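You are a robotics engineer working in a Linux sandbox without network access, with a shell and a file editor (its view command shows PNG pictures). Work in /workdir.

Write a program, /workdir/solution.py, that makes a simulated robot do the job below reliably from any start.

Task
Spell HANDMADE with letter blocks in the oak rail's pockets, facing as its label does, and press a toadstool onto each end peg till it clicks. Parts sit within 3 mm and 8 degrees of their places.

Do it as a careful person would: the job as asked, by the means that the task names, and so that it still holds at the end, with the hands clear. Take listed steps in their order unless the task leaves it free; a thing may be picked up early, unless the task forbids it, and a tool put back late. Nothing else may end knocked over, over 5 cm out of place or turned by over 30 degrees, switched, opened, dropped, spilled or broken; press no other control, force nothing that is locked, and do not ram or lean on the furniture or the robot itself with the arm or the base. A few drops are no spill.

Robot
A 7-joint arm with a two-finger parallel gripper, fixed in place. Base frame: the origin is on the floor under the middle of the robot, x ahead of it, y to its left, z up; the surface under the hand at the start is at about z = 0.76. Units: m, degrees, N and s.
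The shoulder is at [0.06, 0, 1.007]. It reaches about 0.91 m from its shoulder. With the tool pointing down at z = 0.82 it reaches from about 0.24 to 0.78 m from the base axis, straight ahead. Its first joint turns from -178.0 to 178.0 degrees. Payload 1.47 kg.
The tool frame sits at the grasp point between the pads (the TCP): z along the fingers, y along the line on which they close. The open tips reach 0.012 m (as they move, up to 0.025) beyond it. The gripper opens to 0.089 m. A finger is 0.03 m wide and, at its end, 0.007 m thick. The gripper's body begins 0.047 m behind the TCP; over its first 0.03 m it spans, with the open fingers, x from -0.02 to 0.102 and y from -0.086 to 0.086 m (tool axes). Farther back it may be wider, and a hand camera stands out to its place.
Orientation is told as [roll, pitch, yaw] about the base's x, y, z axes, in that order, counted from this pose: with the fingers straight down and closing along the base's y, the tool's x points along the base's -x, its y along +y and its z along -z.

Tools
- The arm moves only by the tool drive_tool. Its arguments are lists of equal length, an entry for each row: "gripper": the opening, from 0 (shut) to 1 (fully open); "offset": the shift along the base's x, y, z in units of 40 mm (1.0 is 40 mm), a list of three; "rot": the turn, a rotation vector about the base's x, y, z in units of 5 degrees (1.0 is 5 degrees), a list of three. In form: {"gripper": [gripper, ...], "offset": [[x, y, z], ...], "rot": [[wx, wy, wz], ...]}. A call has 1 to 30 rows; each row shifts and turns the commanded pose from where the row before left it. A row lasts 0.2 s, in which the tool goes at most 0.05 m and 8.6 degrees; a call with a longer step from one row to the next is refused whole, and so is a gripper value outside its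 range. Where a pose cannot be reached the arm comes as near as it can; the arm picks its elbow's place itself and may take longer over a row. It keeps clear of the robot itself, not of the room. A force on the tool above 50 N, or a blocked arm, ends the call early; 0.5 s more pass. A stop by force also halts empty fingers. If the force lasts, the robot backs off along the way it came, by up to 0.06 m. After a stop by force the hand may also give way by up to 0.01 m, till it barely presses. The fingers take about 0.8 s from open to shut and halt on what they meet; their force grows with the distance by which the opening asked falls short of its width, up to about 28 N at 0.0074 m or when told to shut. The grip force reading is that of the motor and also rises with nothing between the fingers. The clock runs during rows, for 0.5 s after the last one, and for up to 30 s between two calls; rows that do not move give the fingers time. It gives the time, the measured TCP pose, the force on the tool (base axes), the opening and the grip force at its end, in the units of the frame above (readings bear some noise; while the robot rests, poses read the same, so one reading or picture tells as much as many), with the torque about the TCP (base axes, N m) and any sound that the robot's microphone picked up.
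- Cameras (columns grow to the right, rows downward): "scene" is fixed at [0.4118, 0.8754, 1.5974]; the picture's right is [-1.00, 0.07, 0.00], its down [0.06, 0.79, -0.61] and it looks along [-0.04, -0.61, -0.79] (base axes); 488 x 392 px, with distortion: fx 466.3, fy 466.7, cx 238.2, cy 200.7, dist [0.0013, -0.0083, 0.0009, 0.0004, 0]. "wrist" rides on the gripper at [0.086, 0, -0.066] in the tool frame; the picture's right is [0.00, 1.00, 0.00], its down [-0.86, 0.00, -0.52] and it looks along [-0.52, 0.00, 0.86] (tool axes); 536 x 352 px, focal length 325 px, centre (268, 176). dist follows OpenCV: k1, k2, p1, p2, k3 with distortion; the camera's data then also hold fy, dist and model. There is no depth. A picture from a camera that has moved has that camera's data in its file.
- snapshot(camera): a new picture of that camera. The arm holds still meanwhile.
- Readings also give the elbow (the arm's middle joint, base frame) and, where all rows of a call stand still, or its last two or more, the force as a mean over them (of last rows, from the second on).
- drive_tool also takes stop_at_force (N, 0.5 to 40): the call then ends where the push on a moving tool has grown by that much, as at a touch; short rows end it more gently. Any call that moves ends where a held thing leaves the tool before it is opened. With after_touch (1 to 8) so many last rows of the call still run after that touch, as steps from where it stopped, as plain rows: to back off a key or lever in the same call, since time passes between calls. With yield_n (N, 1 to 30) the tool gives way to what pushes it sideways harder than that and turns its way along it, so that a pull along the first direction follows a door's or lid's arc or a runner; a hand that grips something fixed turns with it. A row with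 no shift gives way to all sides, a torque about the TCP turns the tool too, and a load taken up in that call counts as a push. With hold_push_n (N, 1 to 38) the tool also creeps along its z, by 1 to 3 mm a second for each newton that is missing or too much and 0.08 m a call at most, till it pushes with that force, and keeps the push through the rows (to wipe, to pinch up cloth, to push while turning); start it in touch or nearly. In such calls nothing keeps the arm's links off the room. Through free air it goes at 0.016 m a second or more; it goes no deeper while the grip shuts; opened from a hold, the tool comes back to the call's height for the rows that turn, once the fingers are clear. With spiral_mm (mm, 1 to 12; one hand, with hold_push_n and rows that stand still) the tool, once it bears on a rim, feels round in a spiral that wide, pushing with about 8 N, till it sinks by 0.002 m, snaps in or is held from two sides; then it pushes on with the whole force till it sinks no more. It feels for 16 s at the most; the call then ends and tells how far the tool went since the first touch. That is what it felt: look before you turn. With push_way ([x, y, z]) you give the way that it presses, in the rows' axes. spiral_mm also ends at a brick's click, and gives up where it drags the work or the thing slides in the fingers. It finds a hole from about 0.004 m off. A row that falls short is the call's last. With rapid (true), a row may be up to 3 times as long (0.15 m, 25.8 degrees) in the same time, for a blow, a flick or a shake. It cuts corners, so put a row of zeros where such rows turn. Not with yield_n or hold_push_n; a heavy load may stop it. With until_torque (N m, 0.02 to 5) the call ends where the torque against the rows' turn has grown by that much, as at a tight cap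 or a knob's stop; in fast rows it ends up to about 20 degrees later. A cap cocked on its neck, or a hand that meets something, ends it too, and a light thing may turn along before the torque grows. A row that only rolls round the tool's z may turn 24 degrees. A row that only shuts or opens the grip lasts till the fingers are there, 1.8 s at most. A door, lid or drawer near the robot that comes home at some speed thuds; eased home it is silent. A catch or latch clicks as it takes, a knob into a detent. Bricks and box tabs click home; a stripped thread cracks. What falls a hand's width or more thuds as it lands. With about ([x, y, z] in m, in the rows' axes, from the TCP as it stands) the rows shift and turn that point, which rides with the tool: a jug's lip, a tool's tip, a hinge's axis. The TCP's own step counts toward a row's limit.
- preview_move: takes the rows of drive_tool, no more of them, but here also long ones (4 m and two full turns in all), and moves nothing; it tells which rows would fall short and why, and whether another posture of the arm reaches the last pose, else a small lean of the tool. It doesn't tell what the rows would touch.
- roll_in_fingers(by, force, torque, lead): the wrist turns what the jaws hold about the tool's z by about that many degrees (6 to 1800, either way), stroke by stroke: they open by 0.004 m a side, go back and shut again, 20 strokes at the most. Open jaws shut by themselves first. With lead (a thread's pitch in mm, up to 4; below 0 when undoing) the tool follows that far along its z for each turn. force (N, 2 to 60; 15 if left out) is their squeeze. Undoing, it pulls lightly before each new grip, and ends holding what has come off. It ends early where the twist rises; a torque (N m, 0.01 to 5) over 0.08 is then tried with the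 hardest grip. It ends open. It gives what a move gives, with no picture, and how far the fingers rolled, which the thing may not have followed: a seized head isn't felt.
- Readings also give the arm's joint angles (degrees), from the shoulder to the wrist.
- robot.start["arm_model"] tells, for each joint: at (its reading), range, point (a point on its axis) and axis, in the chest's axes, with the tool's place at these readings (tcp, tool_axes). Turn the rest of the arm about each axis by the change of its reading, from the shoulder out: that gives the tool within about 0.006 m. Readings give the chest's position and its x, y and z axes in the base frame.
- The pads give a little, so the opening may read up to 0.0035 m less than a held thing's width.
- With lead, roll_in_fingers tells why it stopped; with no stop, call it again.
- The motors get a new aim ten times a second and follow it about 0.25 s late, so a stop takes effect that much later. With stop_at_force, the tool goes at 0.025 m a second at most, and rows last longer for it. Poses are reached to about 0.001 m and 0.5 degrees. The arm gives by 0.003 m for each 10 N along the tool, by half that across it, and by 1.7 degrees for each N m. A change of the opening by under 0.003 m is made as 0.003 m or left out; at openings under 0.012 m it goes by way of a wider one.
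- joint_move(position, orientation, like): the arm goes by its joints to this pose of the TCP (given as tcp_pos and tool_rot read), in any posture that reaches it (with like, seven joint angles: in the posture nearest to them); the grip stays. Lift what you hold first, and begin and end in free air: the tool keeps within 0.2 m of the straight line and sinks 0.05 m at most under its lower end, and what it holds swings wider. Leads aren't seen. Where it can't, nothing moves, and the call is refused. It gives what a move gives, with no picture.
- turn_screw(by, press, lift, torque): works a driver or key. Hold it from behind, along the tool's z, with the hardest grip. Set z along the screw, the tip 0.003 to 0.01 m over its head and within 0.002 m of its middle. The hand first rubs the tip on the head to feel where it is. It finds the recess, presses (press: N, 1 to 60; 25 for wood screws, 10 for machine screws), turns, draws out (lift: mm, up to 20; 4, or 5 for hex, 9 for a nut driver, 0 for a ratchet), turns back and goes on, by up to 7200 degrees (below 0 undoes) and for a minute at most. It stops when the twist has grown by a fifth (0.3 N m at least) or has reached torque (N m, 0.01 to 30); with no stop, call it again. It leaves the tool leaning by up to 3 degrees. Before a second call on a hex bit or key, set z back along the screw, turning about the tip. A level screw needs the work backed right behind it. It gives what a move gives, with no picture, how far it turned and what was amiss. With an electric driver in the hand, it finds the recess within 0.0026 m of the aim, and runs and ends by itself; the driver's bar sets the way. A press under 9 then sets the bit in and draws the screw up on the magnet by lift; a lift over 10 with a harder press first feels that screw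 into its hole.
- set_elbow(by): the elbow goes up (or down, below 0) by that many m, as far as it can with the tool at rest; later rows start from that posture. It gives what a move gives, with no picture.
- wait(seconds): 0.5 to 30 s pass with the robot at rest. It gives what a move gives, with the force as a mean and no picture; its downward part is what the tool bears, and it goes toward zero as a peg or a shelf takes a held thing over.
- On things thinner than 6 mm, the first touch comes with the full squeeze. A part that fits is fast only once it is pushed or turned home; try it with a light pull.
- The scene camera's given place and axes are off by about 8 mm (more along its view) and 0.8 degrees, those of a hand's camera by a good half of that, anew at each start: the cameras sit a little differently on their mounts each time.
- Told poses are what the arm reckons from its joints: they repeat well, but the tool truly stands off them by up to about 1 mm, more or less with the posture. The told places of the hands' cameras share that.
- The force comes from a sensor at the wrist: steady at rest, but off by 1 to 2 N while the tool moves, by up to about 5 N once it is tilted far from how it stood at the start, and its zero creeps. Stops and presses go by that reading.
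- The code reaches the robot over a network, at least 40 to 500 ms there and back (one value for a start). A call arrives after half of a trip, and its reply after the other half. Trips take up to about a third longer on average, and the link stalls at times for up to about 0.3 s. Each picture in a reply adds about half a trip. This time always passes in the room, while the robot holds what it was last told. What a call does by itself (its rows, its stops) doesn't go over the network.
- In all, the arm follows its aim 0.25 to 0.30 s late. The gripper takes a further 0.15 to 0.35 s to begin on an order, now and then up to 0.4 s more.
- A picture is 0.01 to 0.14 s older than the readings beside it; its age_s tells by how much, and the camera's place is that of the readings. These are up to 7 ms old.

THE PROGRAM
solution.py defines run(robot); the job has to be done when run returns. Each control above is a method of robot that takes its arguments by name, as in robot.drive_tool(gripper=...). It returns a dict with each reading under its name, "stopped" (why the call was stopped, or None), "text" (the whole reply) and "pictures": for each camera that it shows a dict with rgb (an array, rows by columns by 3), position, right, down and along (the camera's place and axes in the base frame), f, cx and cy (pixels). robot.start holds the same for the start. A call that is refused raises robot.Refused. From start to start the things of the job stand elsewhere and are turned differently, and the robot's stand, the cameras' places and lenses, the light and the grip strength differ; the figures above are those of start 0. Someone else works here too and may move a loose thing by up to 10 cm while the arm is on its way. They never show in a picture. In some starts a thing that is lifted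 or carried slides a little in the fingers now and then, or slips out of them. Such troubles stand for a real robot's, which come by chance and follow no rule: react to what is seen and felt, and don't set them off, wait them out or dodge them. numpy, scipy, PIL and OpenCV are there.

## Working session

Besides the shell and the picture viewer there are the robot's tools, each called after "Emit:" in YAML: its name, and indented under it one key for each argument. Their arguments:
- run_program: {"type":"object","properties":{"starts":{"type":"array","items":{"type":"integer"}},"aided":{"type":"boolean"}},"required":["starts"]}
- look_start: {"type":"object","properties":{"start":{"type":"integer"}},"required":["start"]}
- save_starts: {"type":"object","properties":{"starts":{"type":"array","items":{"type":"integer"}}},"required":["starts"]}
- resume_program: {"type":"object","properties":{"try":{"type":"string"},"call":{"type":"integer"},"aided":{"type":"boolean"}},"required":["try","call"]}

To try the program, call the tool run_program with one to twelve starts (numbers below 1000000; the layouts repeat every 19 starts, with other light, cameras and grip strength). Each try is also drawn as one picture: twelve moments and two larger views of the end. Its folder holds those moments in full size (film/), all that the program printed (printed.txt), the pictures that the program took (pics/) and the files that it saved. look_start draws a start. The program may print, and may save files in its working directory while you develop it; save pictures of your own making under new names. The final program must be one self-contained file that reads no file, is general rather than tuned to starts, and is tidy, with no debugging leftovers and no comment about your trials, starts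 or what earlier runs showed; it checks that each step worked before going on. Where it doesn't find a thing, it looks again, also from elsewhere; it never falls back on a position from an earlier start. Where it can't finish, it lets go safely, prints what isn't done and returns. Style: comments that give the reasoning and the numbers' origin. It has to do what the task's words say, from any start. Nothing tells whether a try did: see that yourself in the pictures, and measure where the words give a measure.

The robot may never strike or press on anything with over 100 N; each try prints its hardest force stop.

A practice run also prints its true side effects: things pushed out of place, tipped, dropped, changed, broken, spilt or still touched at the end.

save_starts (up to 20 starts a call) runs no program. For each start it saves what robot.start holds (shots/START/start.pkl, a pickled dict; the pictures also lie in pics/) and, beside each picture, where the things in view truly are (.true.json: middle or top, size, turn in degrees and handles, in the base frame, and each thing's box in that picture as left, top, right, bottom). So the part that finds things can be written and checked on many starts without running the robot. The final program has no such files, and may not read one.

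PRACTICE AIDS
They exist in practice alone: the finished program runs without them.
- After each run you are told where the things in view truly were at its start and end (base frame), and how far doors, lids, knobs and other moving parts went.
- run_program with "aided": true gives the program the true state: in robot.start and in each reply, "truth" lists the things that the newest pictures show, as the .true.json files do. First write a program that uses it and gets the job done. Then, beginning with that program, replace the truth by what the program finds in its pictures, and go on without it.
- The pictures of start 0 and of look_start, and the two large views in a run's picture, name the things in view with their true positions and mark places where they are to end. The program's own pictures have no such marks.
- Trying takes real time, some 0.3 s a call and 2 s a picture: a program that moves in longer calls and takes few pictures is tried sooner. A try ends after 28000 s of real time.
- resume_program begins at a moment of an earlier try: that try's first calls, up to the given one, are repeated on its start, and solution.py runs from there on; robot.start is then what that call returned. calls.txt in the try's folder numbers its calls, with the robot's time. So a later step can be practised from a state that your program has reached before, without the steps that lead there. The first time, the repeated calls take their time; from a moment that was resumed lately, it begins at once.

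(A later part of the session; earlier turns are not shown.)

```bash
cd /workdir; cat src/e_parts.py src/f_scene.py
```

```text
# ---------------------------------------------------------------- seeing blocks and toadstools

ON_TABLE = freedom((6, 6, 0.3), (0.05, 0.05, 10))
STEPS = np.array(list(itertools.product((0, -1, 1), repeat=3)))
GOOD_FIT = 0.6      # share of the edge points: a part bears out about 0.9, clutter of its colour under 0.55


def outline(view, hull):
    """Points 2.5 px apart along the silhouette of a convex body, with their outward normals."""
    pixels = view.project(hull)
    order = cv2.convexHull(pixels.astype(np.float32), returnPoints=False).ravel()
    order = np.r_[order, order[0]]
    along = np.r_[0, np.cumsum(np.linalg.norm(np.diff(pixels[order], axis=0), axis=1))]
    at = np.arange(0.01, along[-1], max(2.5, along[-1] / 150))
    piece = np.searchsorted(along, at) - 1
    sides = np.diff(hull[order], axis=0)[piece]
    points = hull[order[piece]] + sides * ((at - along[piece]) / np.diff(along)[piece])[:, None]
    normals = unit(np.cross(sides, points - view.place))
    return points, normals * np.sign(((points - hull.mean(axis=0)) * normals).sum(axis=1))[:, None]


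def creases(view, frame):
    """Points along those edges of a block where two faces meet that both look at the camera."""
    eye = apply(inverse(frame), view.place)
    facing = abs(eye) - BLOCK / 2 > 0.2 * norm(eye)
    points, normals = [np.zeros((0, 3))], [np.zeros((0, 3))]
    for axis in range(3):
        if facing[axis - 1] and facing[axis - 2]:
            line = np.tile(np.sign(eye) * (BLOCK / 2 - 0.00045), (8, 1))
            line[:, axis] = np.linspace(-0.35, 0.35, 8) * BLOCK[axis]
            points.append(apply(frame, line))
            normals.append(unit(np.cross(frame[:3, axis], points[-1] - view.place)))
    return np.concatenate(points), np.concatenate(normals)


def silhouette(view, hull):
    return cv2.convexHull(np.clip(view.project(hull), -2000, 2000).astype(np.float32))


def part_edges(view, kind, frame, reach, others=()):
    def seen(points, normals, paint):
        shown = view.shows(points, others, border=reach + 1)
        return Edges(view, points[shown], normals[shown], reach, inside=paint and view.paint(paint))

    if kind != TOADSTOOL:
        edges = [seen(*outline(view, apply(frame, BLOCK_HULL)), kind)]
        return edges + [seen(*creases(view, frame), None)] * (reach <= 4)
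    cap = apply(frame, CAP_HULL)
    points, normals = outline(view, apply(frame, STEM_HULL))
    shape = silhouette(view, cap)
    clear = np.array([cv2.pointPolygonTest(shape, tuple(map(float, p)), True) < -3 for p in view.project(points)])
    return [seen(*outline(view, cap), kind), seen(points[clear], normals[clear], "stem")]


def fit_part(views, kind, frame, sigma, reaches=(4, 3, 2), others=(), axes=np.eye(3)):
    """The part's pose by its edges, and the share and number of edge points that agree."""
    def measure(guess, reach):
        return [e for view in views for e in part_edges(view, kind, guess, reach, others)]

    frame, edges = fit(frame, measure, sigma, reaches, axes)
    return (frame, *support(edges))


def glyph_match(view, kind, plane, scale, slack):
    """How well the letter is found on a plane within some cells of its middle, and where."""
    cell = GLYPH_CELL * scale
    patch = view.flatten(view.ink, plane, [(GLYPH_HALF + slack) * cell] * 2, cell)
    glyph = GLYPHS[kind]
    _, match, _, at = cv2.minMaxLoc(cv2.matchTemplate(patch, glyph, cv2.TM_CCOEFF_NORMED))
    # Grain on a blank face may look like anything, but it is faint: ink is at least 0.12 lighter.
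    contrast = match * patch[at[1]:at[1] + len(glyph), at[0]:at[0] + len(glyph)].std() / glyph.std()
    return match * ramp(contrast, 0.03, 0.12), (np.array(at) - slack) * cell


def read_letters(view, kind, frame, others=()):
    """For each flip and lettered face: the weighted match of the letter there, and the weight."""
    readings = np.zeros((len(FLIPS), len(FACES), 2))
    for (i, flip), (j, (face, scale)) in itertools.product(enumerate(FLIPS), enumerate(FACES)):
        plane = frame @ flip @ face
        sight = view.place - plane[:3, 3]
        # A letter that is squeezed to under 6 px can't be read; from 12 px on it is plain.
        weight = ramp(0.015 * scale * view.focal * (sight @ plane[:3, 2]) / (sight @ sight), 6, 12)
        spots = np.array(list(itertools.product((-1, 0, 1), (-1, 0, 1), (0,)))) * 0.008 * scale
        if weight > 0 and view.shows(apply(plane, spots), others).all():
            readings[i, j] = weight * glyph_match(view, kind, plane, scale, 2)[0], weight
    return readings


def letter_evidence(readings):
    """For each flip: above 0 where letters are seen as they should be, below 0 where a face is blank."""
    match, weight = readings[..., 0], readings[..., 1]
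    return ((match - 0.45 * weight) / np.maximum(weight, 1)).sum(axis=1)


def skin_in_view(view, kind, frames):
    """For one pose or many: the points of the painted surface, and how many pixels each takes up."""
    points, normals = SKINS[kind]
    axes = np.swapaxes(frames[..., :3, :3], -1, -2)
    points = points @ axes + frames[..., None, :3, 3]
    sight = view.place - points
    depth = np.maximum(-sight @ view.frame[:3, 2], 0.03)
    return points, np.maximum((normals @ axes * sight).sum(axis=-1), 0) * view.focal ** 2 / depth ** 3


def cover(view, kind, frame, others=()):
    """The share of a part that is in open view, and the share of that which shows its paint."""
    points, areas = skin_in_view(view, kind, frame)
    shown = areas * view.shows(points, others)
    painted = shown * view.sample(view.paint(kind), view.project(points))
    return shown.sum() / areas.sum(), painted.sum() / max(shown.sum(), 1e-9)


class Covering:
    """Scores many poses at once by how much paint, and how little else, their silhouettes take in."""

    def __init__(self, views, kind, others=()):
        self.layers = []
        for view in views:
            # Closing the mask makes letters and dots a part of the painted body.
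            paint = cv2.morphologyEx(view.paint(kind), cv2.MORPH_CLOSE, np.ones((9, 9)))
            free = view.uncovered(others, margin=0)
            free[[0, -1]] = free[:, [0, -1]] = 0
            self.layers.append((view, kind, (2 * paint - 1) * free))
            if kind == TOADSTOOL:
                self.layers.append((view, "stem", (2 * view.paint("stem") - 1) * free * (1 - paint)))

    def best(self, frames, count):
        frames, score = np.array(frames), 0
        for view, body, gain in self.layers:
            points, areas = skin_in_view(view, body, frames)
            score = score + (areas * view.sample(gain, view.project(points))).sum(axis=1)
        return frames[np.argsort(-score)[:count]]

    def climb(self, frame):
        """The best pose near by, found in ever smaller steps."""
        for size in (1, 1, 1, 0.5, 0.5, 0.5, 0.25, 0.25):
            for scale in (freedom((4, 4, 4), (0, 0, 0)), freedom((0, 0, 0), (10, 10, 10))):
                frame = self.best([moved(frame, size * scale * np.tile(step, 2), np.eye(3)) for step in STEPS], 1)[0]
        return frame


def dotted(view, frame):
    """Whether a red cap bears white dots, which tells it from spools, pens and the red block."""
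    shape = silhouette(view, apply(frame, CAP_HULL * 0.92))
    inside = np.zeros(view.size[::-1], np.uint8)
    cv2.fillConvexPoly(inside, np.round(shape).astype(np.int32), 1)
    if not inside.any():
        return False
    white = (view.ink > np.median(view.ink[inside > 0]) + 0.3) & (inside > 0)
    sizes = cv2.connectedComponentsWithStats(white.astype(np.uint8))[2][1:, cv2.CC_STAT_AREA] / inside.sum()
    return ((sizes > 0.003) & (sizes < 0.08)).sum() >= 2 and white.sum() < 0.3 * inside.sum()


def peaks(image, least, spacing):
    tops = (image == cv2.dilate(image, np.ones((spacing, spacing)))) & (image > least)
    rows, columns = np.nonzero(tops)
    return np.column_stack([columns, rows])[np.argsort(-image[rows, columns])]


def standing_guesses(view, kind, table, others):
    """Places where a part of this kind may stand upright on the table."""
    height = TOADSTOOL_HEIGHT if kind == TOADSTOOL else BLOCK[2]
    level = table + (0.7 * height if kind == TOADSTOOL else height)
    plane, span, cell = pose(place=view.on_level(view.size / 2, level)), np.array([0.4, 0.4]), 0.002
    free = view.uncovered(others)
    paint = view.flatten(view.paint(kind) * free, plane, span, cell)
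    if kind == TOADSTOOL:
        score = cv2.GaussianBlur(paint, (0, 0), 5) - 0.6 * cv2.GaussianBlur(paint, (0, 0), 12)
        spots = peaks(score, 0.25, 9)
    else:
        ink = view.flatten(view.ink, plane, span, cell)
        blot = cv2.GaussianBlur(ink, (0, 0), 2.2) - cv2.GaussianBlur(ink, (0, 0), 4.5)
        unexplained = view.flatten(free, plane, span, cell) > 0.5
        spots = peaks(blot * (cv2.GaussianBlur(paint, (0, 0), 7) > 0.15) * unexplained, 0.015, 7)
    for spot in spots[:12]:
        place = apply(plane, [*(spot * cell - span), 0])
        if kind == TOADSTOOL:
            yield pose(place=[*place[:2], table + height / 2])
            continue
        tries = [(*glyph_match(view, kind, pose(rot_z(yaw), place), 1.0, 7), yaw) for yaw in range(0, 360, 10)]
        match, shift, yaw = max(tries, key=lambda t: t[0])
        if match > 0.62:
            yield pose(rot_z(yaw), place) @ pose(place=[*shift, -height / 2])


def standing_parts(view, table, others):
    """The upright parts in a picture, other than those in the given boxes, as (kind, frame)."""
    found = []
    for kind in [*STROKES, TOADSTOOL]:
        for guess in standing_guesses(view, kind, table, others):
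            frame, share, count = fit_part([view], kind, guess, ON_TABLE, (5, 4, 3, 2), others)
            _, painted = cover(view, kind, frame, others)
            if kind == TOADSTOOL:
                marked = 0.4 if dotted(view, frame) else -1
            else:
                marked = letter_evidence(read_letters(view, kind, frame, others))[:2].max()
            # A letter that is too small to read has to be made up for by a very true outline.
            if marked >= 0 and share > (GOOD_FIT if marked > 0.2 else 0.82) and count > 25 and painted > 0.42:
                found.append((marked + share + painted, kind, frame))
    kept = []
    for _, kind, frame in sorted(found, key=lambda f: -f[0]):
        if all(norm((frame - other)[:2, 3]) > 0.02 for _, other in kept):
            kept.append((kind, frame))
    return kept


def paint_patches(view, kind, table, others):
    """Middles of the patches of a paint that are about as large as a part and that no known part explains."""
    paint = cv2.morphologyEx(view.paint(kind), cv2.MORPH_CLOSE, np.ones((5, 5))) * view.uncovered(others)
    mask = cv2.morphologyEx((paint > 0.6).astype(np.uint8), cv2.MORPH_OPEN, np.ones((5, 5)))
    _, _, stats, middles = cv2.connectedComponentsWithStats(mask)
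    for pixels, middle in zip(stats[1:, cv2.CC_STAT_AREA], middles[1:]):
        place = view.on_level(middle, table + 0.02)
        depth = (place - view.place) @ view.frame[:3, 2]
        # A block shows 750 to 2200 square mm; less if it is partly hidden, more if it lies on the rail.
        if 0.0003 < pixels * (depth / view.focal) ** 2 < 0.004 and depth < 0.5:
            yield place


def crossing(views, places):
    """The point nearest to the lines from each camera through its place."""
    across = [np.eye(3) - np.outer(*[unit(place - view.place)] * 2) for view, place in zip(views, places)]
    pull = 0.02 * np.eye(3)      # keeps the answer near the places where the lines are all but parallel
    return np.linalg.solve(sum(across) + pull, sum(a @ p for a, p in zip(across, places)) + pull @ places[0])


def any_pose(views, kind, middle, others, rail):
    """The pose of a part that may lie or lean in any way, with the share of its edges that agree."""
    if kind == TOADSTOOL:
        turns = [rot_z(a) @ rot_x(b) for b in range(0, 181, 18) for a in range(0, 360, 15)]
        starts = [pose(axes, middle - axes[:, 2] * DOME_Z) for axes in turns]
    else:
        turns = itertools.product(range(0, 360, 15), range(0, 91, 15), range(0, 180, 15))
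        starts = [pose(rot_z(a) @ rot_x(b) @ rot_z(c), middle) for a, b, c in turns if b or not c]
    covering, tried, fits = Covering(views, kind, others), [], []
    for start in covering.best(starts, 150):
        if len(tried) < 8 and all(abs(np.diag(start[:3, :3].T @ other[:3, :3])).min() < 0.9 for other in tried):
            tried.append(start)
            fits.append(fit_part(views, kind, covering.climb(start), freedom((4, 4, 4), (8, 8, 8)), (7, 5, 4, 3, 2),
                                 others + [rail]))
    return max(fits, key=lambda f: f[1] * f[2])[:2]


def levelled(axes):
    """The axes turned so that the one nearest to the vertical is vertical."""
    k = abs(axes[2]).argmax()
    return levelling(axes[:, k] * np.sign(axes[2, k]), UP) @ axes


def resting(kind, axes, spot, table):
    """The pose of a part that is turned like this and rests on the table."""
    return pose(axes, [*spot[:2], table - (hull_points(kind) @ axes[2]).min()])


# ---------------------------------------------------------------- what is known of the table

# The ten places as (kind, pose in the rail's frame), in the order of the task.
SLOTS = [(letter, pose(place=[x, 0, BLOCK[2] / 2 - POCKET[2]])) for letter, x in zip(WORD, POCKET_X)]
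SLOTS += [(TOADSTOOL, pose(place=[x, 0, TOADSTOOL_HEIGHT / 2])) for x in PEG_X]
MAP_SPAN, MAP_CELL = 1.0, 0.005      # the map of bare cloth, about the robot's base
CLOSE = 0.26                         # from nearer than this a part is over 40 px tall


# share, visible: of the rail's own edge points; worth: all points that agree, less twice those that don't.
RailFit = collections.namedtuple("RailFit", "frame share visible worth")


class Part:
    def __init__(self, kind, frame):
        self.kind, self.frame = kind, frame
        self.slot = None             # its index in SLOTS while it sits there
        self.distance = np.inf       # of the camera that last measured it
        self.readings = np.zeros((len(FLIPS), len(FACES), 2))
        self.clicked = False
        self.failed_holds = []

    def read(self, view, others):
        """Add what a picture shows of the letters, and turn the frame the way that they speak for."""
        if self.kind != TOADSTOOL:
            self.readings += read_letters(view, self.kind, self.frame, others)
            best = int(letter_evidence(self.readings).argmax())
            # Two flips in a row make the one whose index is the XOR of theirs.
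            self.frame, self.readings = self.frame @ FLIPS[best], self.readings[best ^ np.arange(len(FLIPS))]

    @property
    def facing_known(self):
        evidence = letter_evidence(self.readings)
        return self.kind == TOADSTOOL or (evidence[0] > 0.15 and evidence[0] - evidence[1:].max() > 0.3)


class Scene:
    """The rail and the parts, kept up to date by every picture of the wrist camera."""

    def __init__(self, arm):
        self.arm = arm
        self.mount = np.eye(4)
        self.table = TABLE_Z
        self.rail = None
        self.rail_lost = False
        self.parts = []
        self.last_seen = {}          # by kind: where a part went missing
        self.held = None             # the part in the fingers
        self.in_hand = None          # and its pose in the tool's frame
        self.cloth = np.zeros((2 * round(MAP_SPAN / MAP_CELL) + 1,) * 2, bool)

    def seated(self, slot):
        return next((part for part in self.parts if part.slot == slot), None)

    def loose(self, kind):
        return [part for part in self.parts if part.kind == kind and part.slot is None]

    def lacks(self, kind):
        return sum(part.kind == kind for part in self.parts) < sum(wanted == kind for wanted, _ in SLOTS)

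    def lose(self, part):
        self.parts.remove(part)
        self.last_seen[part.kind] = part.frame[:3, 3]

    def let_go(self):
        """The held part has left the fingers, and has to be looked for."""
        self.held.frame = self.arm.tool @ self.in_hand
        self.lose(self.held)
        self.held = None

    def solids(self, *without):
        return [solid for part in self.parts if part not in without for solid in solids(part.kind, part.frame)]

    def obstacles(self, *without):
        return [rail_box(self.rail)] + self.solids(*without)

    def on_cloth(self, points):
        cells = np.round((np.clip(points[..., :2], -MAP_SPAN, MAP_SPAN) + MAP_SPAN) / MAP_CELL).astype(int)
        return self.cloth[cells[..., 1], cells[..., 0]]

    def picture(self):
        picture = self.arm.robot.snapshot(camera="wrist")["pictures"]["wrist"]
        if self.held:
            self.held.frame = self.arm.tool @ self.in_hand
        return View(picture, self.mount, finger_boxes(self.arm.width, self.arm.tool))

    def look(self):
        view = self.picture()
        if self.held:
            self.follow_held(view)
        self.follow_rail(view)
        self.follow_parts(view)
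        return view

    def move_rail(self, rail):
        for part in self.parts:
            if part.slot is not None:
                part.frame = rail @ inverse(self.rail) @ part.frame
        self.rail = rail

    def fit_rail(self, views, guess, reaches):
        """Refit the rail by its own edges and by those of the parts that sit in it."""
        seated = [(part, inverse(self.rail) @ part.frame) for part in self.parts if part.slot is not None]
        loose = self.solids(*(part for part, _ in seated))

        def measure(rail, reach):
            boxes = [solids(part.kind, rail @ place) for part, place in seated]
            edges = [rail_edges(view, rail, reach, sum(boxes, loose)) for view in views]
            for view, (k, (part, place)) in itertools.product(views, enumerate(seated)):
                others = sum(boxes[:k] + boxes[k + 1:], loose + [rail_box(rail)])
                edges += part_edges(view, part.kind, rail @ place, reach, others)
            return edges

        guess = pose(guess[:3, :3], [*guess[:2, 3], self.table + RAIL[2]])
        rail, edges = fit(guess, measure, freedom((3, 3, 0.4), (0.01, 0.01, 0.7)), reaches)
        own = edges[:len(views)]
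        return RailFit(pose(rot_z(heading(rail[:3, 0])), rail[:3, 3]), support(own)[0], sum(len(e.points) for e in own),
                       sum(3 * e.agreeing().sum() - 2 * len(e.points) for e in edges))

    def follow_rail(self, view):
        """The rail lies loose, and the arm's own error differs from pose to pose, so near views refit it."""
        rail, share, visible, _ = self.fit_rail([view], self.rail, (7, 5, 3, 2))
        near = box_distance(view.place, rail_box(self.rail)) < 0.2
        # A short piece of the rail tells its place just there, which is of use only with the hand over it.
        overhead = (abs(apply(inverse(self.rail), self.arm.tool[:3, 3])[:2]) < RAIL[:2] / 2 + 0.02).all()
        if visible > 40 and share < 0.4:
            self.rail_lost = True
        elif near and share > 0.65 and visible > (20 if overhead else 70):
            self.move_rail(rail)

    def fit_held(self, view, guess, shifts, turns):
        return fit_part([view], self.held.kind, guess, freedom(shifts, turns), (7, 5, 3, 2),
                        self.obstacles(self.held), self.arm.tool[:3, :3])

    def take(self, part):
        """Note how the part sits in the fingers while it still stands where it was: its height is known."""
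        self.held, self.in_hand = part, inverse(self.arm.tool) @ part.frame
        view = self.picture()
        # The closing jaws have centred and squared it.
        closing = self.in_hand[:3, abs(self.in_hand[1, :3]).argmax()]
        squared = np.eye(3) if part.kind == TOADSTOOL else levelling(closing, np.sign(closing[1]) * np.eye(3)[1])
        guess = self.arm.tool @ pose(squared @ self.in_hand[:3, :3], self.in_hand[:3, 3] * [1, 0, 1])
        part.frame, self.hold_share, _ = self.fit_held(view, guess, (2.5, 1.5, 0.2), (0.2, 0.2, 0.3))
        self.in_hand = inverse(self.arm.tool) @ part.frame
        return cover(view, part.kind, part.frame)[1] > 0.35

    def follow_held(self, view):
        """Measure the held part anew: it may have slid or swung between the pads."""
        part, tool, covering = self.held, self.arm.tool, Covering([view], self.held.kind)
        axes, place = self.in_hand[:3, :3], self.in_hand[:3, 3]
        # The distance along the fingers is what a picture tells least well, so each one gets its own guess.
        guesses = [covering.best([tool @ pose(rot_y(swing) @ axes, place + [x, 0, z])
                                  for x in np.arange(-0.012, 0.0121, 0.003) for swing in range(-24, 25, 8)], 1)[0]
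                   for z in np.arange(-0.009, 0.0241, 0.003)]
        fits = [self.fit_held(view, part.frame, (2, 1.5, 0.3), (0.1, 0.3, 0.1))]
        fits += [self.fit_held(view, guess, (2, 1.5, 2), (0.2, 2, 0.3)) for guess in [part.frame] + guesses]

        def merit(fitted):
            """Agreeing edges. Most holds stay as they are, so a swing or a slide has to explain clearly more."""
            frame, share, count = fitted
            change = inverse(tool) @ frame
            swing, slide = norm(turn_of(change[:3, :3] @ axes.T)), abs(change[2, 3] - place[2])
            return share * count / (1 + swing / 60 + 0.25 * ramp(slide, 0, 0.0015))

        part.frame, self.hold_share, _ = max(fits, key=merit)
        self.in_hand = inverse(tool) @ part.frame

    def foot_height(self):
        """How far the held part's lowest point is over the rail's top."""
        return apply(self.arm.tool @ self.in_hand, hull_points(self.held.kind))[:, 2].min() - self.rail[2, 3]

    def foot_touches(self, height):
        """A touch tells the held part's distance from the camera better than a picture does."""
        frame = self.arm.tool @ self.in_hand
        sight = apply(frame, [0, 0, -BLOCK[2] / 2]) - apply(self.arm.tool, CAMERA)
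        self.in_hand = inverse(self.arm.tool) @ shifted(frame, sight * (height - self.foot_height()) / sight[2])

    def follow_parts(self, view):
        for part in [p for p in self.parts if p is not self.held]:
            others = self.obstacles(part)
            shown, painted = cover(view, part.kind, part.frame, others)
            distance = norm(part.frame[:3, 3] - view.place)
            if shown < 0.5 or distance > 0.45 or (part.slot is not None and self.rail_lost):
                continue
            frame, share, count = fit_part([view], part.kind, part.frame, ON_TABLE, (6, 4, 3, 2), others)
            if share > GOOD_FIT and count > 25:
                if part.slot is None and (distance < part.distance or (distance < CLOSE and shown > 0.9)):
                    part.frame, part.distance = frame, distance
                part.read(view, others)
            elif painted < 0.25 or (part.slot is None and distance < CLOSE and shown > 0.9 and share < 0.45):
                self.lose(part)
        for kind, frame in standing_parts(view, self.table, self.obstacles()):
            if all(norm((frame - part.frame)[:3, 3]) > 0.015 for part in self.parts):
                self.add(kind, frame, [view])
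        bare = view.paint("cloth") * view.uncovered()
        ahead = view.flatten(bare, pose(place=UP * self.table), [MAP_SPAN] * 2, MAP_CELL) > 0.5
        # Far off the cloth is seen too flatly to be mapped.
        cells = np.arange(len(ahead)) * MAP_CELL - MAP_SPAN
        self.cloth |= ahead & (np.hypot(cells - view.place[0], cells[:, None] - view.place[1]) < 0.45)

    def identify(self, kind, views, place):
        """Add the part of this kind that the pictures show near a place, however it lies."""
        others = self.solids()
        patches = [min(paint_patches(view, kind, self.table, others), key=lambda p: norm(p - place), default=None)
                   for view in views]
        seen = [(view, patch) for view, patch in zip(views, patches) if patch is not None and norm(patch - place) < 0.06]
        if not seen:
            return
        frame, share = any_pose(views, kind, crossing(*zip(*seen)), others, rail_box(self.rail))
        flat = resting(kind, levelled(frame[:3, :3]), frame[:3, 3], self.table)
        if norm((flat - frame)[:3, 3]) < 0.004 and norm(turn_of(flat[:3, :3].T @ frame[:3, :3])) < 7:
            frame, share, _ = fit_part(views, kind, flat, ON_TABLE, (5, 4, 3, 2), self.obstacles())
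        marked = kind != TOADSTOOL or any(dotted(view, frame) for view in views)
        if marked and share > 0.55 and max(cover(view, kind, frame, self.obstacles())[1] for view in views) > 0.45:
            self.add(kind, frame, views)

    def add(self, kind, frame, views):
        part = Part(kind, frame)
        for view in views:
            part.distance = min(part.distance, norm(frame[:3, 3] - view.place))
            part.read(view, self.obstacles())
        self.parts.append(part)
```

```bash
cd /workdir; cat src/g_plan.py
```

```text
# ---------------------------------------------------------------- planning a grasp

PAD = 0.010          # the middle of the pads lies this far beyond the TCP
TRAVEL_HEIGHT = 0.10  # over the table: 13 mm more than a toadstool on its peg, the tallest thing on the way
HOVER = 0.065        # this far back from its grasp, a part is in the middle of the wrist picture
OUT_OF_REACH = -1.0  # in place of a clearance
# Gripper body, camera and wrist in the tool's frame, from the task's figures and the scene picture.
BODY = [box([-0.02, -0.05, -0.077], [0.02, 0.05, -0.047]), box([0.02, -0.02, -0.10], [0.104, 0.02, -0.047]),
        box([-0.045, -0.065, -0.28], [0.045, 0.065, -0.077])]


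def surface(solid, spacing):
    frame, half = solid
    grid = np.stack(np.meshgrid(*(np.linspace(-h, h, int(2 * h / spacing) + 2) for h in half)), -1).reshape(-1, 3)
    return apply(frame, grid[(abs(grid) > half - 1e-9).any(axis=1)])


@functools.lru_cache(maxsize=None)
def hand_points(opening):
    return np.concatenate([surface(solid, 0.008) for solid in finger_boxes(opening, shape=PADDED_FINGER)]
                          + [surface(solid, 0.02) for solid in BODY])


def clearance(points, obstacles, table):
    """The least distance of the points from the table and the boxes, counted up to 20 mm."""
    least = min(0.02, points[:, 2].min() - table)
    points = points[points[:, 2] < table + TRAVEL_HEIGHT + 0.02]
    for frame, half in obstacles if len(points) else ():
        near = np.linalg.norm(points - frame[:3, 3], axis=1) < norm(half) + 0.02
        if near.any():
            least = min(least, box_distance(points[near], (frame, half)).min())
    return least


def backed(tool, distance):
    return tool @ pose(place=[0, 0, -distance])


def lean_of(frame):
    """Degrees between a frame's z axis and the vertical, be it up or down."""
    return float(np.degrees(np.arccos(min(1.0, abs(frame[2, 2])))))


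Plan = collections.namedtuple("Plan", "hold width opening goal slot")   # hold: the tool in the part's frame


class Planner:
    """Finds one hold that serves both to pick a part up and to put it down."""

    def __init__(self, arm, scene):
        self.arm, self.scene = arm, scene

    def raised(self, tool, loaded):
        """The pose lifted, if need be, till the hand and what it holds pass over everything."""
        drop = max(0.05 if loaded else 0.026, tool[2, 3] - apply(tool, hand_points(FULL_OPENING))[:, 2].min())
        return shifted(tool, UP * max(0, self.scene.table + TRAVEL_HEIGHT + drop - tool[2, 3]))

    def room(self, tool, width, opening, obstacles):
        """Clearance of the hand at a pose and on its way there."""
        if not all(map(self.arm.reaches, (tool, self.raised(tool, True), self.raised(backed(tool, HOVER), False)))):
            return OUT_OF_REACH
        stations = [(tool, width), (tool, opening), (backed(tool, 0.015), opening), (backed(tool, 0.035), opening)]
        points = np.concatenate([apply(frame, hand_points(gap)) for frame, gap in stations])
        return clearance(points, obstacles, self.scene.table)

    def over_clutter(self, tool):
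        """Share of the hand that hangs low over anything but bare cloth, where unknown things may stand."""
        points = apply(tool, hand_points(FULL_OPENING))
        return np.mean((points[:, 2] < self.scene.table + 0.07) & ~self.scene.on_cloth(points))

    def holds(self, part, leans):
        """Holds with level jaws that are clear where the part is now, as (cost, hold, width, opening)."""
        axes, obstacles = part.frame[:3, :3], self.scene.obstacles(part)
        if part.kind == TOADSTOOL:
            # The cap's drum is the only part that the pads can take from above.
            level = np.cross(UP, axes[:, 2]) if lean_of(part.frame) > 10 else axes[:, 0]
            closings = [(turn(axes[:, 2] * a) @ unit(level), 2 * CAP_RADIUS) for a in range(0, 360, 20)]
            pad = part.frame[:3, 3] + 0.003 * axes[:, 2]
        else:
            # The pads take the half that is to be the upper one, so the tips stay clear of the rail.
            closings = [(side * axes[:, k], BLOCK[k]) for k in (0, 1) for side in (1, -1)]
            pad = part.frame[:3, 3] + 0.0135 * (axes[:, 2] if axes[2, 2] > -0.5 else UP)
        found = []
        for (closing, width), lean in itertools.product(closings, leans):
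            if abs(closing[2]) > 0.3:
                continue
            along = turn(closing * lean) @ unit(closing * closing[2] - UP)
            tool = pose(np.column_stack([np.cross(closing, along), closing, along]), pad - PAD * along)
            if part.kind != TOADSTOOL:
                # 2.5 mm nearer to the camera, the block's far edge is in the picture too.
                tool = tool @ pose(place=[-0.0025, 0, 0])
            tips = apply(tool, hand_points(width))[:, 2].min()
            tool = shifted(tool, UP * max(0, self.scene.table + 0.004 - tips))
            hold = inverse(part.frame) @ tool
            failed = sum(norm(turn_of(hold[:3, :3] @ other[:3, :3].T)) < 8 for other in part.failed_holds)
            cost = abs(lean) / 10 + 10 * self.over_clutter(tool) + 2 * failed
            # 8 mm of play on each side, or less where the neighbours stand close.
            for play in (0.016, 0.012, 0.008):
                room = self.room(tool, width, width + play, obstacles)
                if room > 0.002:
                    found.append((cost + (0.016 - play) * 200 + 500 * max(0, 0.007 - room), hold, width, width + play))
                if room > 0.007 or room == OUT_OF_REACH:
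                    break
        return found

    def first_workable(self, part, options):
        """The cheapest of the (cost, plan) whose way down is clear too."""
        obstacles = self.scene.obstacles(part)
        for _, plan in sorted(options, key=lambda option: option[0]):
            start, end = part.frame @ plan.hold, plan.goal @ plan.hold
            if self.room(end, plan.width, plan.width + 0.012, obstacles) < 0.002:
                continue
            way = [self.raised(start, True), start, self.raised(start, True), self.raised(end, True), end]
            if max(lean_of(start), lean_of(end)) < 12 or self.arm.could_go(*way):
                return plan
        return None

    def direct(self, part, slot):
        """Straight to its place on the rail."""
        if part.frame[2, 2] < 0.9:
            return None
        rail, options = self.scene.rail, []
        for cost, hold, width, opening in self.holds(part, range(-30, 31, 5)):
            for yaw in range(0, 360, 20) if part.kind == TOADSTOOL else (0,):
                goal = rail @ SLOTS[slot][1] @ pose(rot_z(yaw))
                # The camera should stand over the rail, where bare pockets or an end show the rail's place.
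                camera_side = (inverse(rail) @ goal @ hold)[0, 0]
                wanted = np.sign(SLOTS[slot][1][0, 3]) if part.kind == TOADSTOOL else 1
                extra = 3 * (1 - abs(camera_side)) + 0.7 * (1 - wanted * camera_side)
                options.append((cost + extra, Plan(hold, width, opening, goal, slot)))
        return self.first_workable(part, options)

    def free_spots(self, part, count=8):
        """Bare cloth within easy reach as (cost, place): near the part, and well away from other things."""
        disc = lathe([(0.012, 0), (0.026, 0), (0.04, 0)], 12)
        bearing = heading(part.frame[:3, 3] - self.arm.shoulder)
        spots = np.array([self.arm.shoulder * [1, 1, 0] + rot_z(bearing + a) @ [r, 0, self.scene.table + 0.02]
                          for r in np.arange(0.34, 0.63, 0.02) for a in np.arange(-90, 91, 2.0)])
        spots = spots[self.scene.on_cloth(spots[:, None] + disc).mean(axis=1) > 0.97]
        room = np.min([box_distance(spots, solid) for solid in self.scene.obstacles(part)], axis=0)
        costs = 6 * np.linalg.norm(spots - part.frame[:3, 3], axis=1) + 100 * np.maximum(0, 0.075 - room)
        chosen = []
        for k in np.argsort(costs):
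            if len(chosen) < count and room[k] > 0.04 and all(norm(spots[k] - s) > 0.04 for _, s in chosen):
                chosen.append((costs[k], spots[k]))
        return chosen

    def ways_down(self, part, holds):
        """(cost, plan) for standing the part up on a free spot or, as a step toward that, laying it there."""
        rail_yaw, options = heading(self.scene.rail[:3, 0]), []
        for spot_cost, spot in self.free_spots(part):
            # Standing, it is best turned as it will be in the rail; lying, with its top toward the robot.
            turns = [(abs(np.sin(np.radians(a))), rot_z(rail_yaw + a)) for a in range(0, 360, 30)]
            if part.frame[2, 2] < 0.9 or part is self.scene.held:
                inward = heading(self.arm.shoulder - spot)
                turns += [(20 + abs(a) / 20, rot_z(inward + a) @ rot_y(90) @ rot_z(roll))
                          for a in (0, 30, -30, 60, -60) for roll in range(0, 360, 90)]
            for turn_cost, axes in turns:
                goal = resting(part.kind, axes, spot, self.scene.table)
                for cost, hold, width, opening in holds:
                    lean = angle_between(axes @ hold[:3, 2], -UP)
                    if lean < 62 and abs(axes[2] @ hold[:3, 1]) < 0.2:
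                        options.append((cost + spot_cost + turn_cost + lean / 10, Plan(hold, width, opening, goal, None)))
        return options

    def detour(self, part):
        return self.first_workable(part, self.ways_down(part, self.holds(part, range(-60, 61, 5))))

    def way_back(self):
        """Somewhere to put the held part down as it is held."""
        width = round(self.arm.width, 3)
        held = [(0, inverse(self.scene.in_hand), width, width + 0.012)]
        return self.first_workable(self.scene.held, self.ways_down(self.scene.held, held))
```

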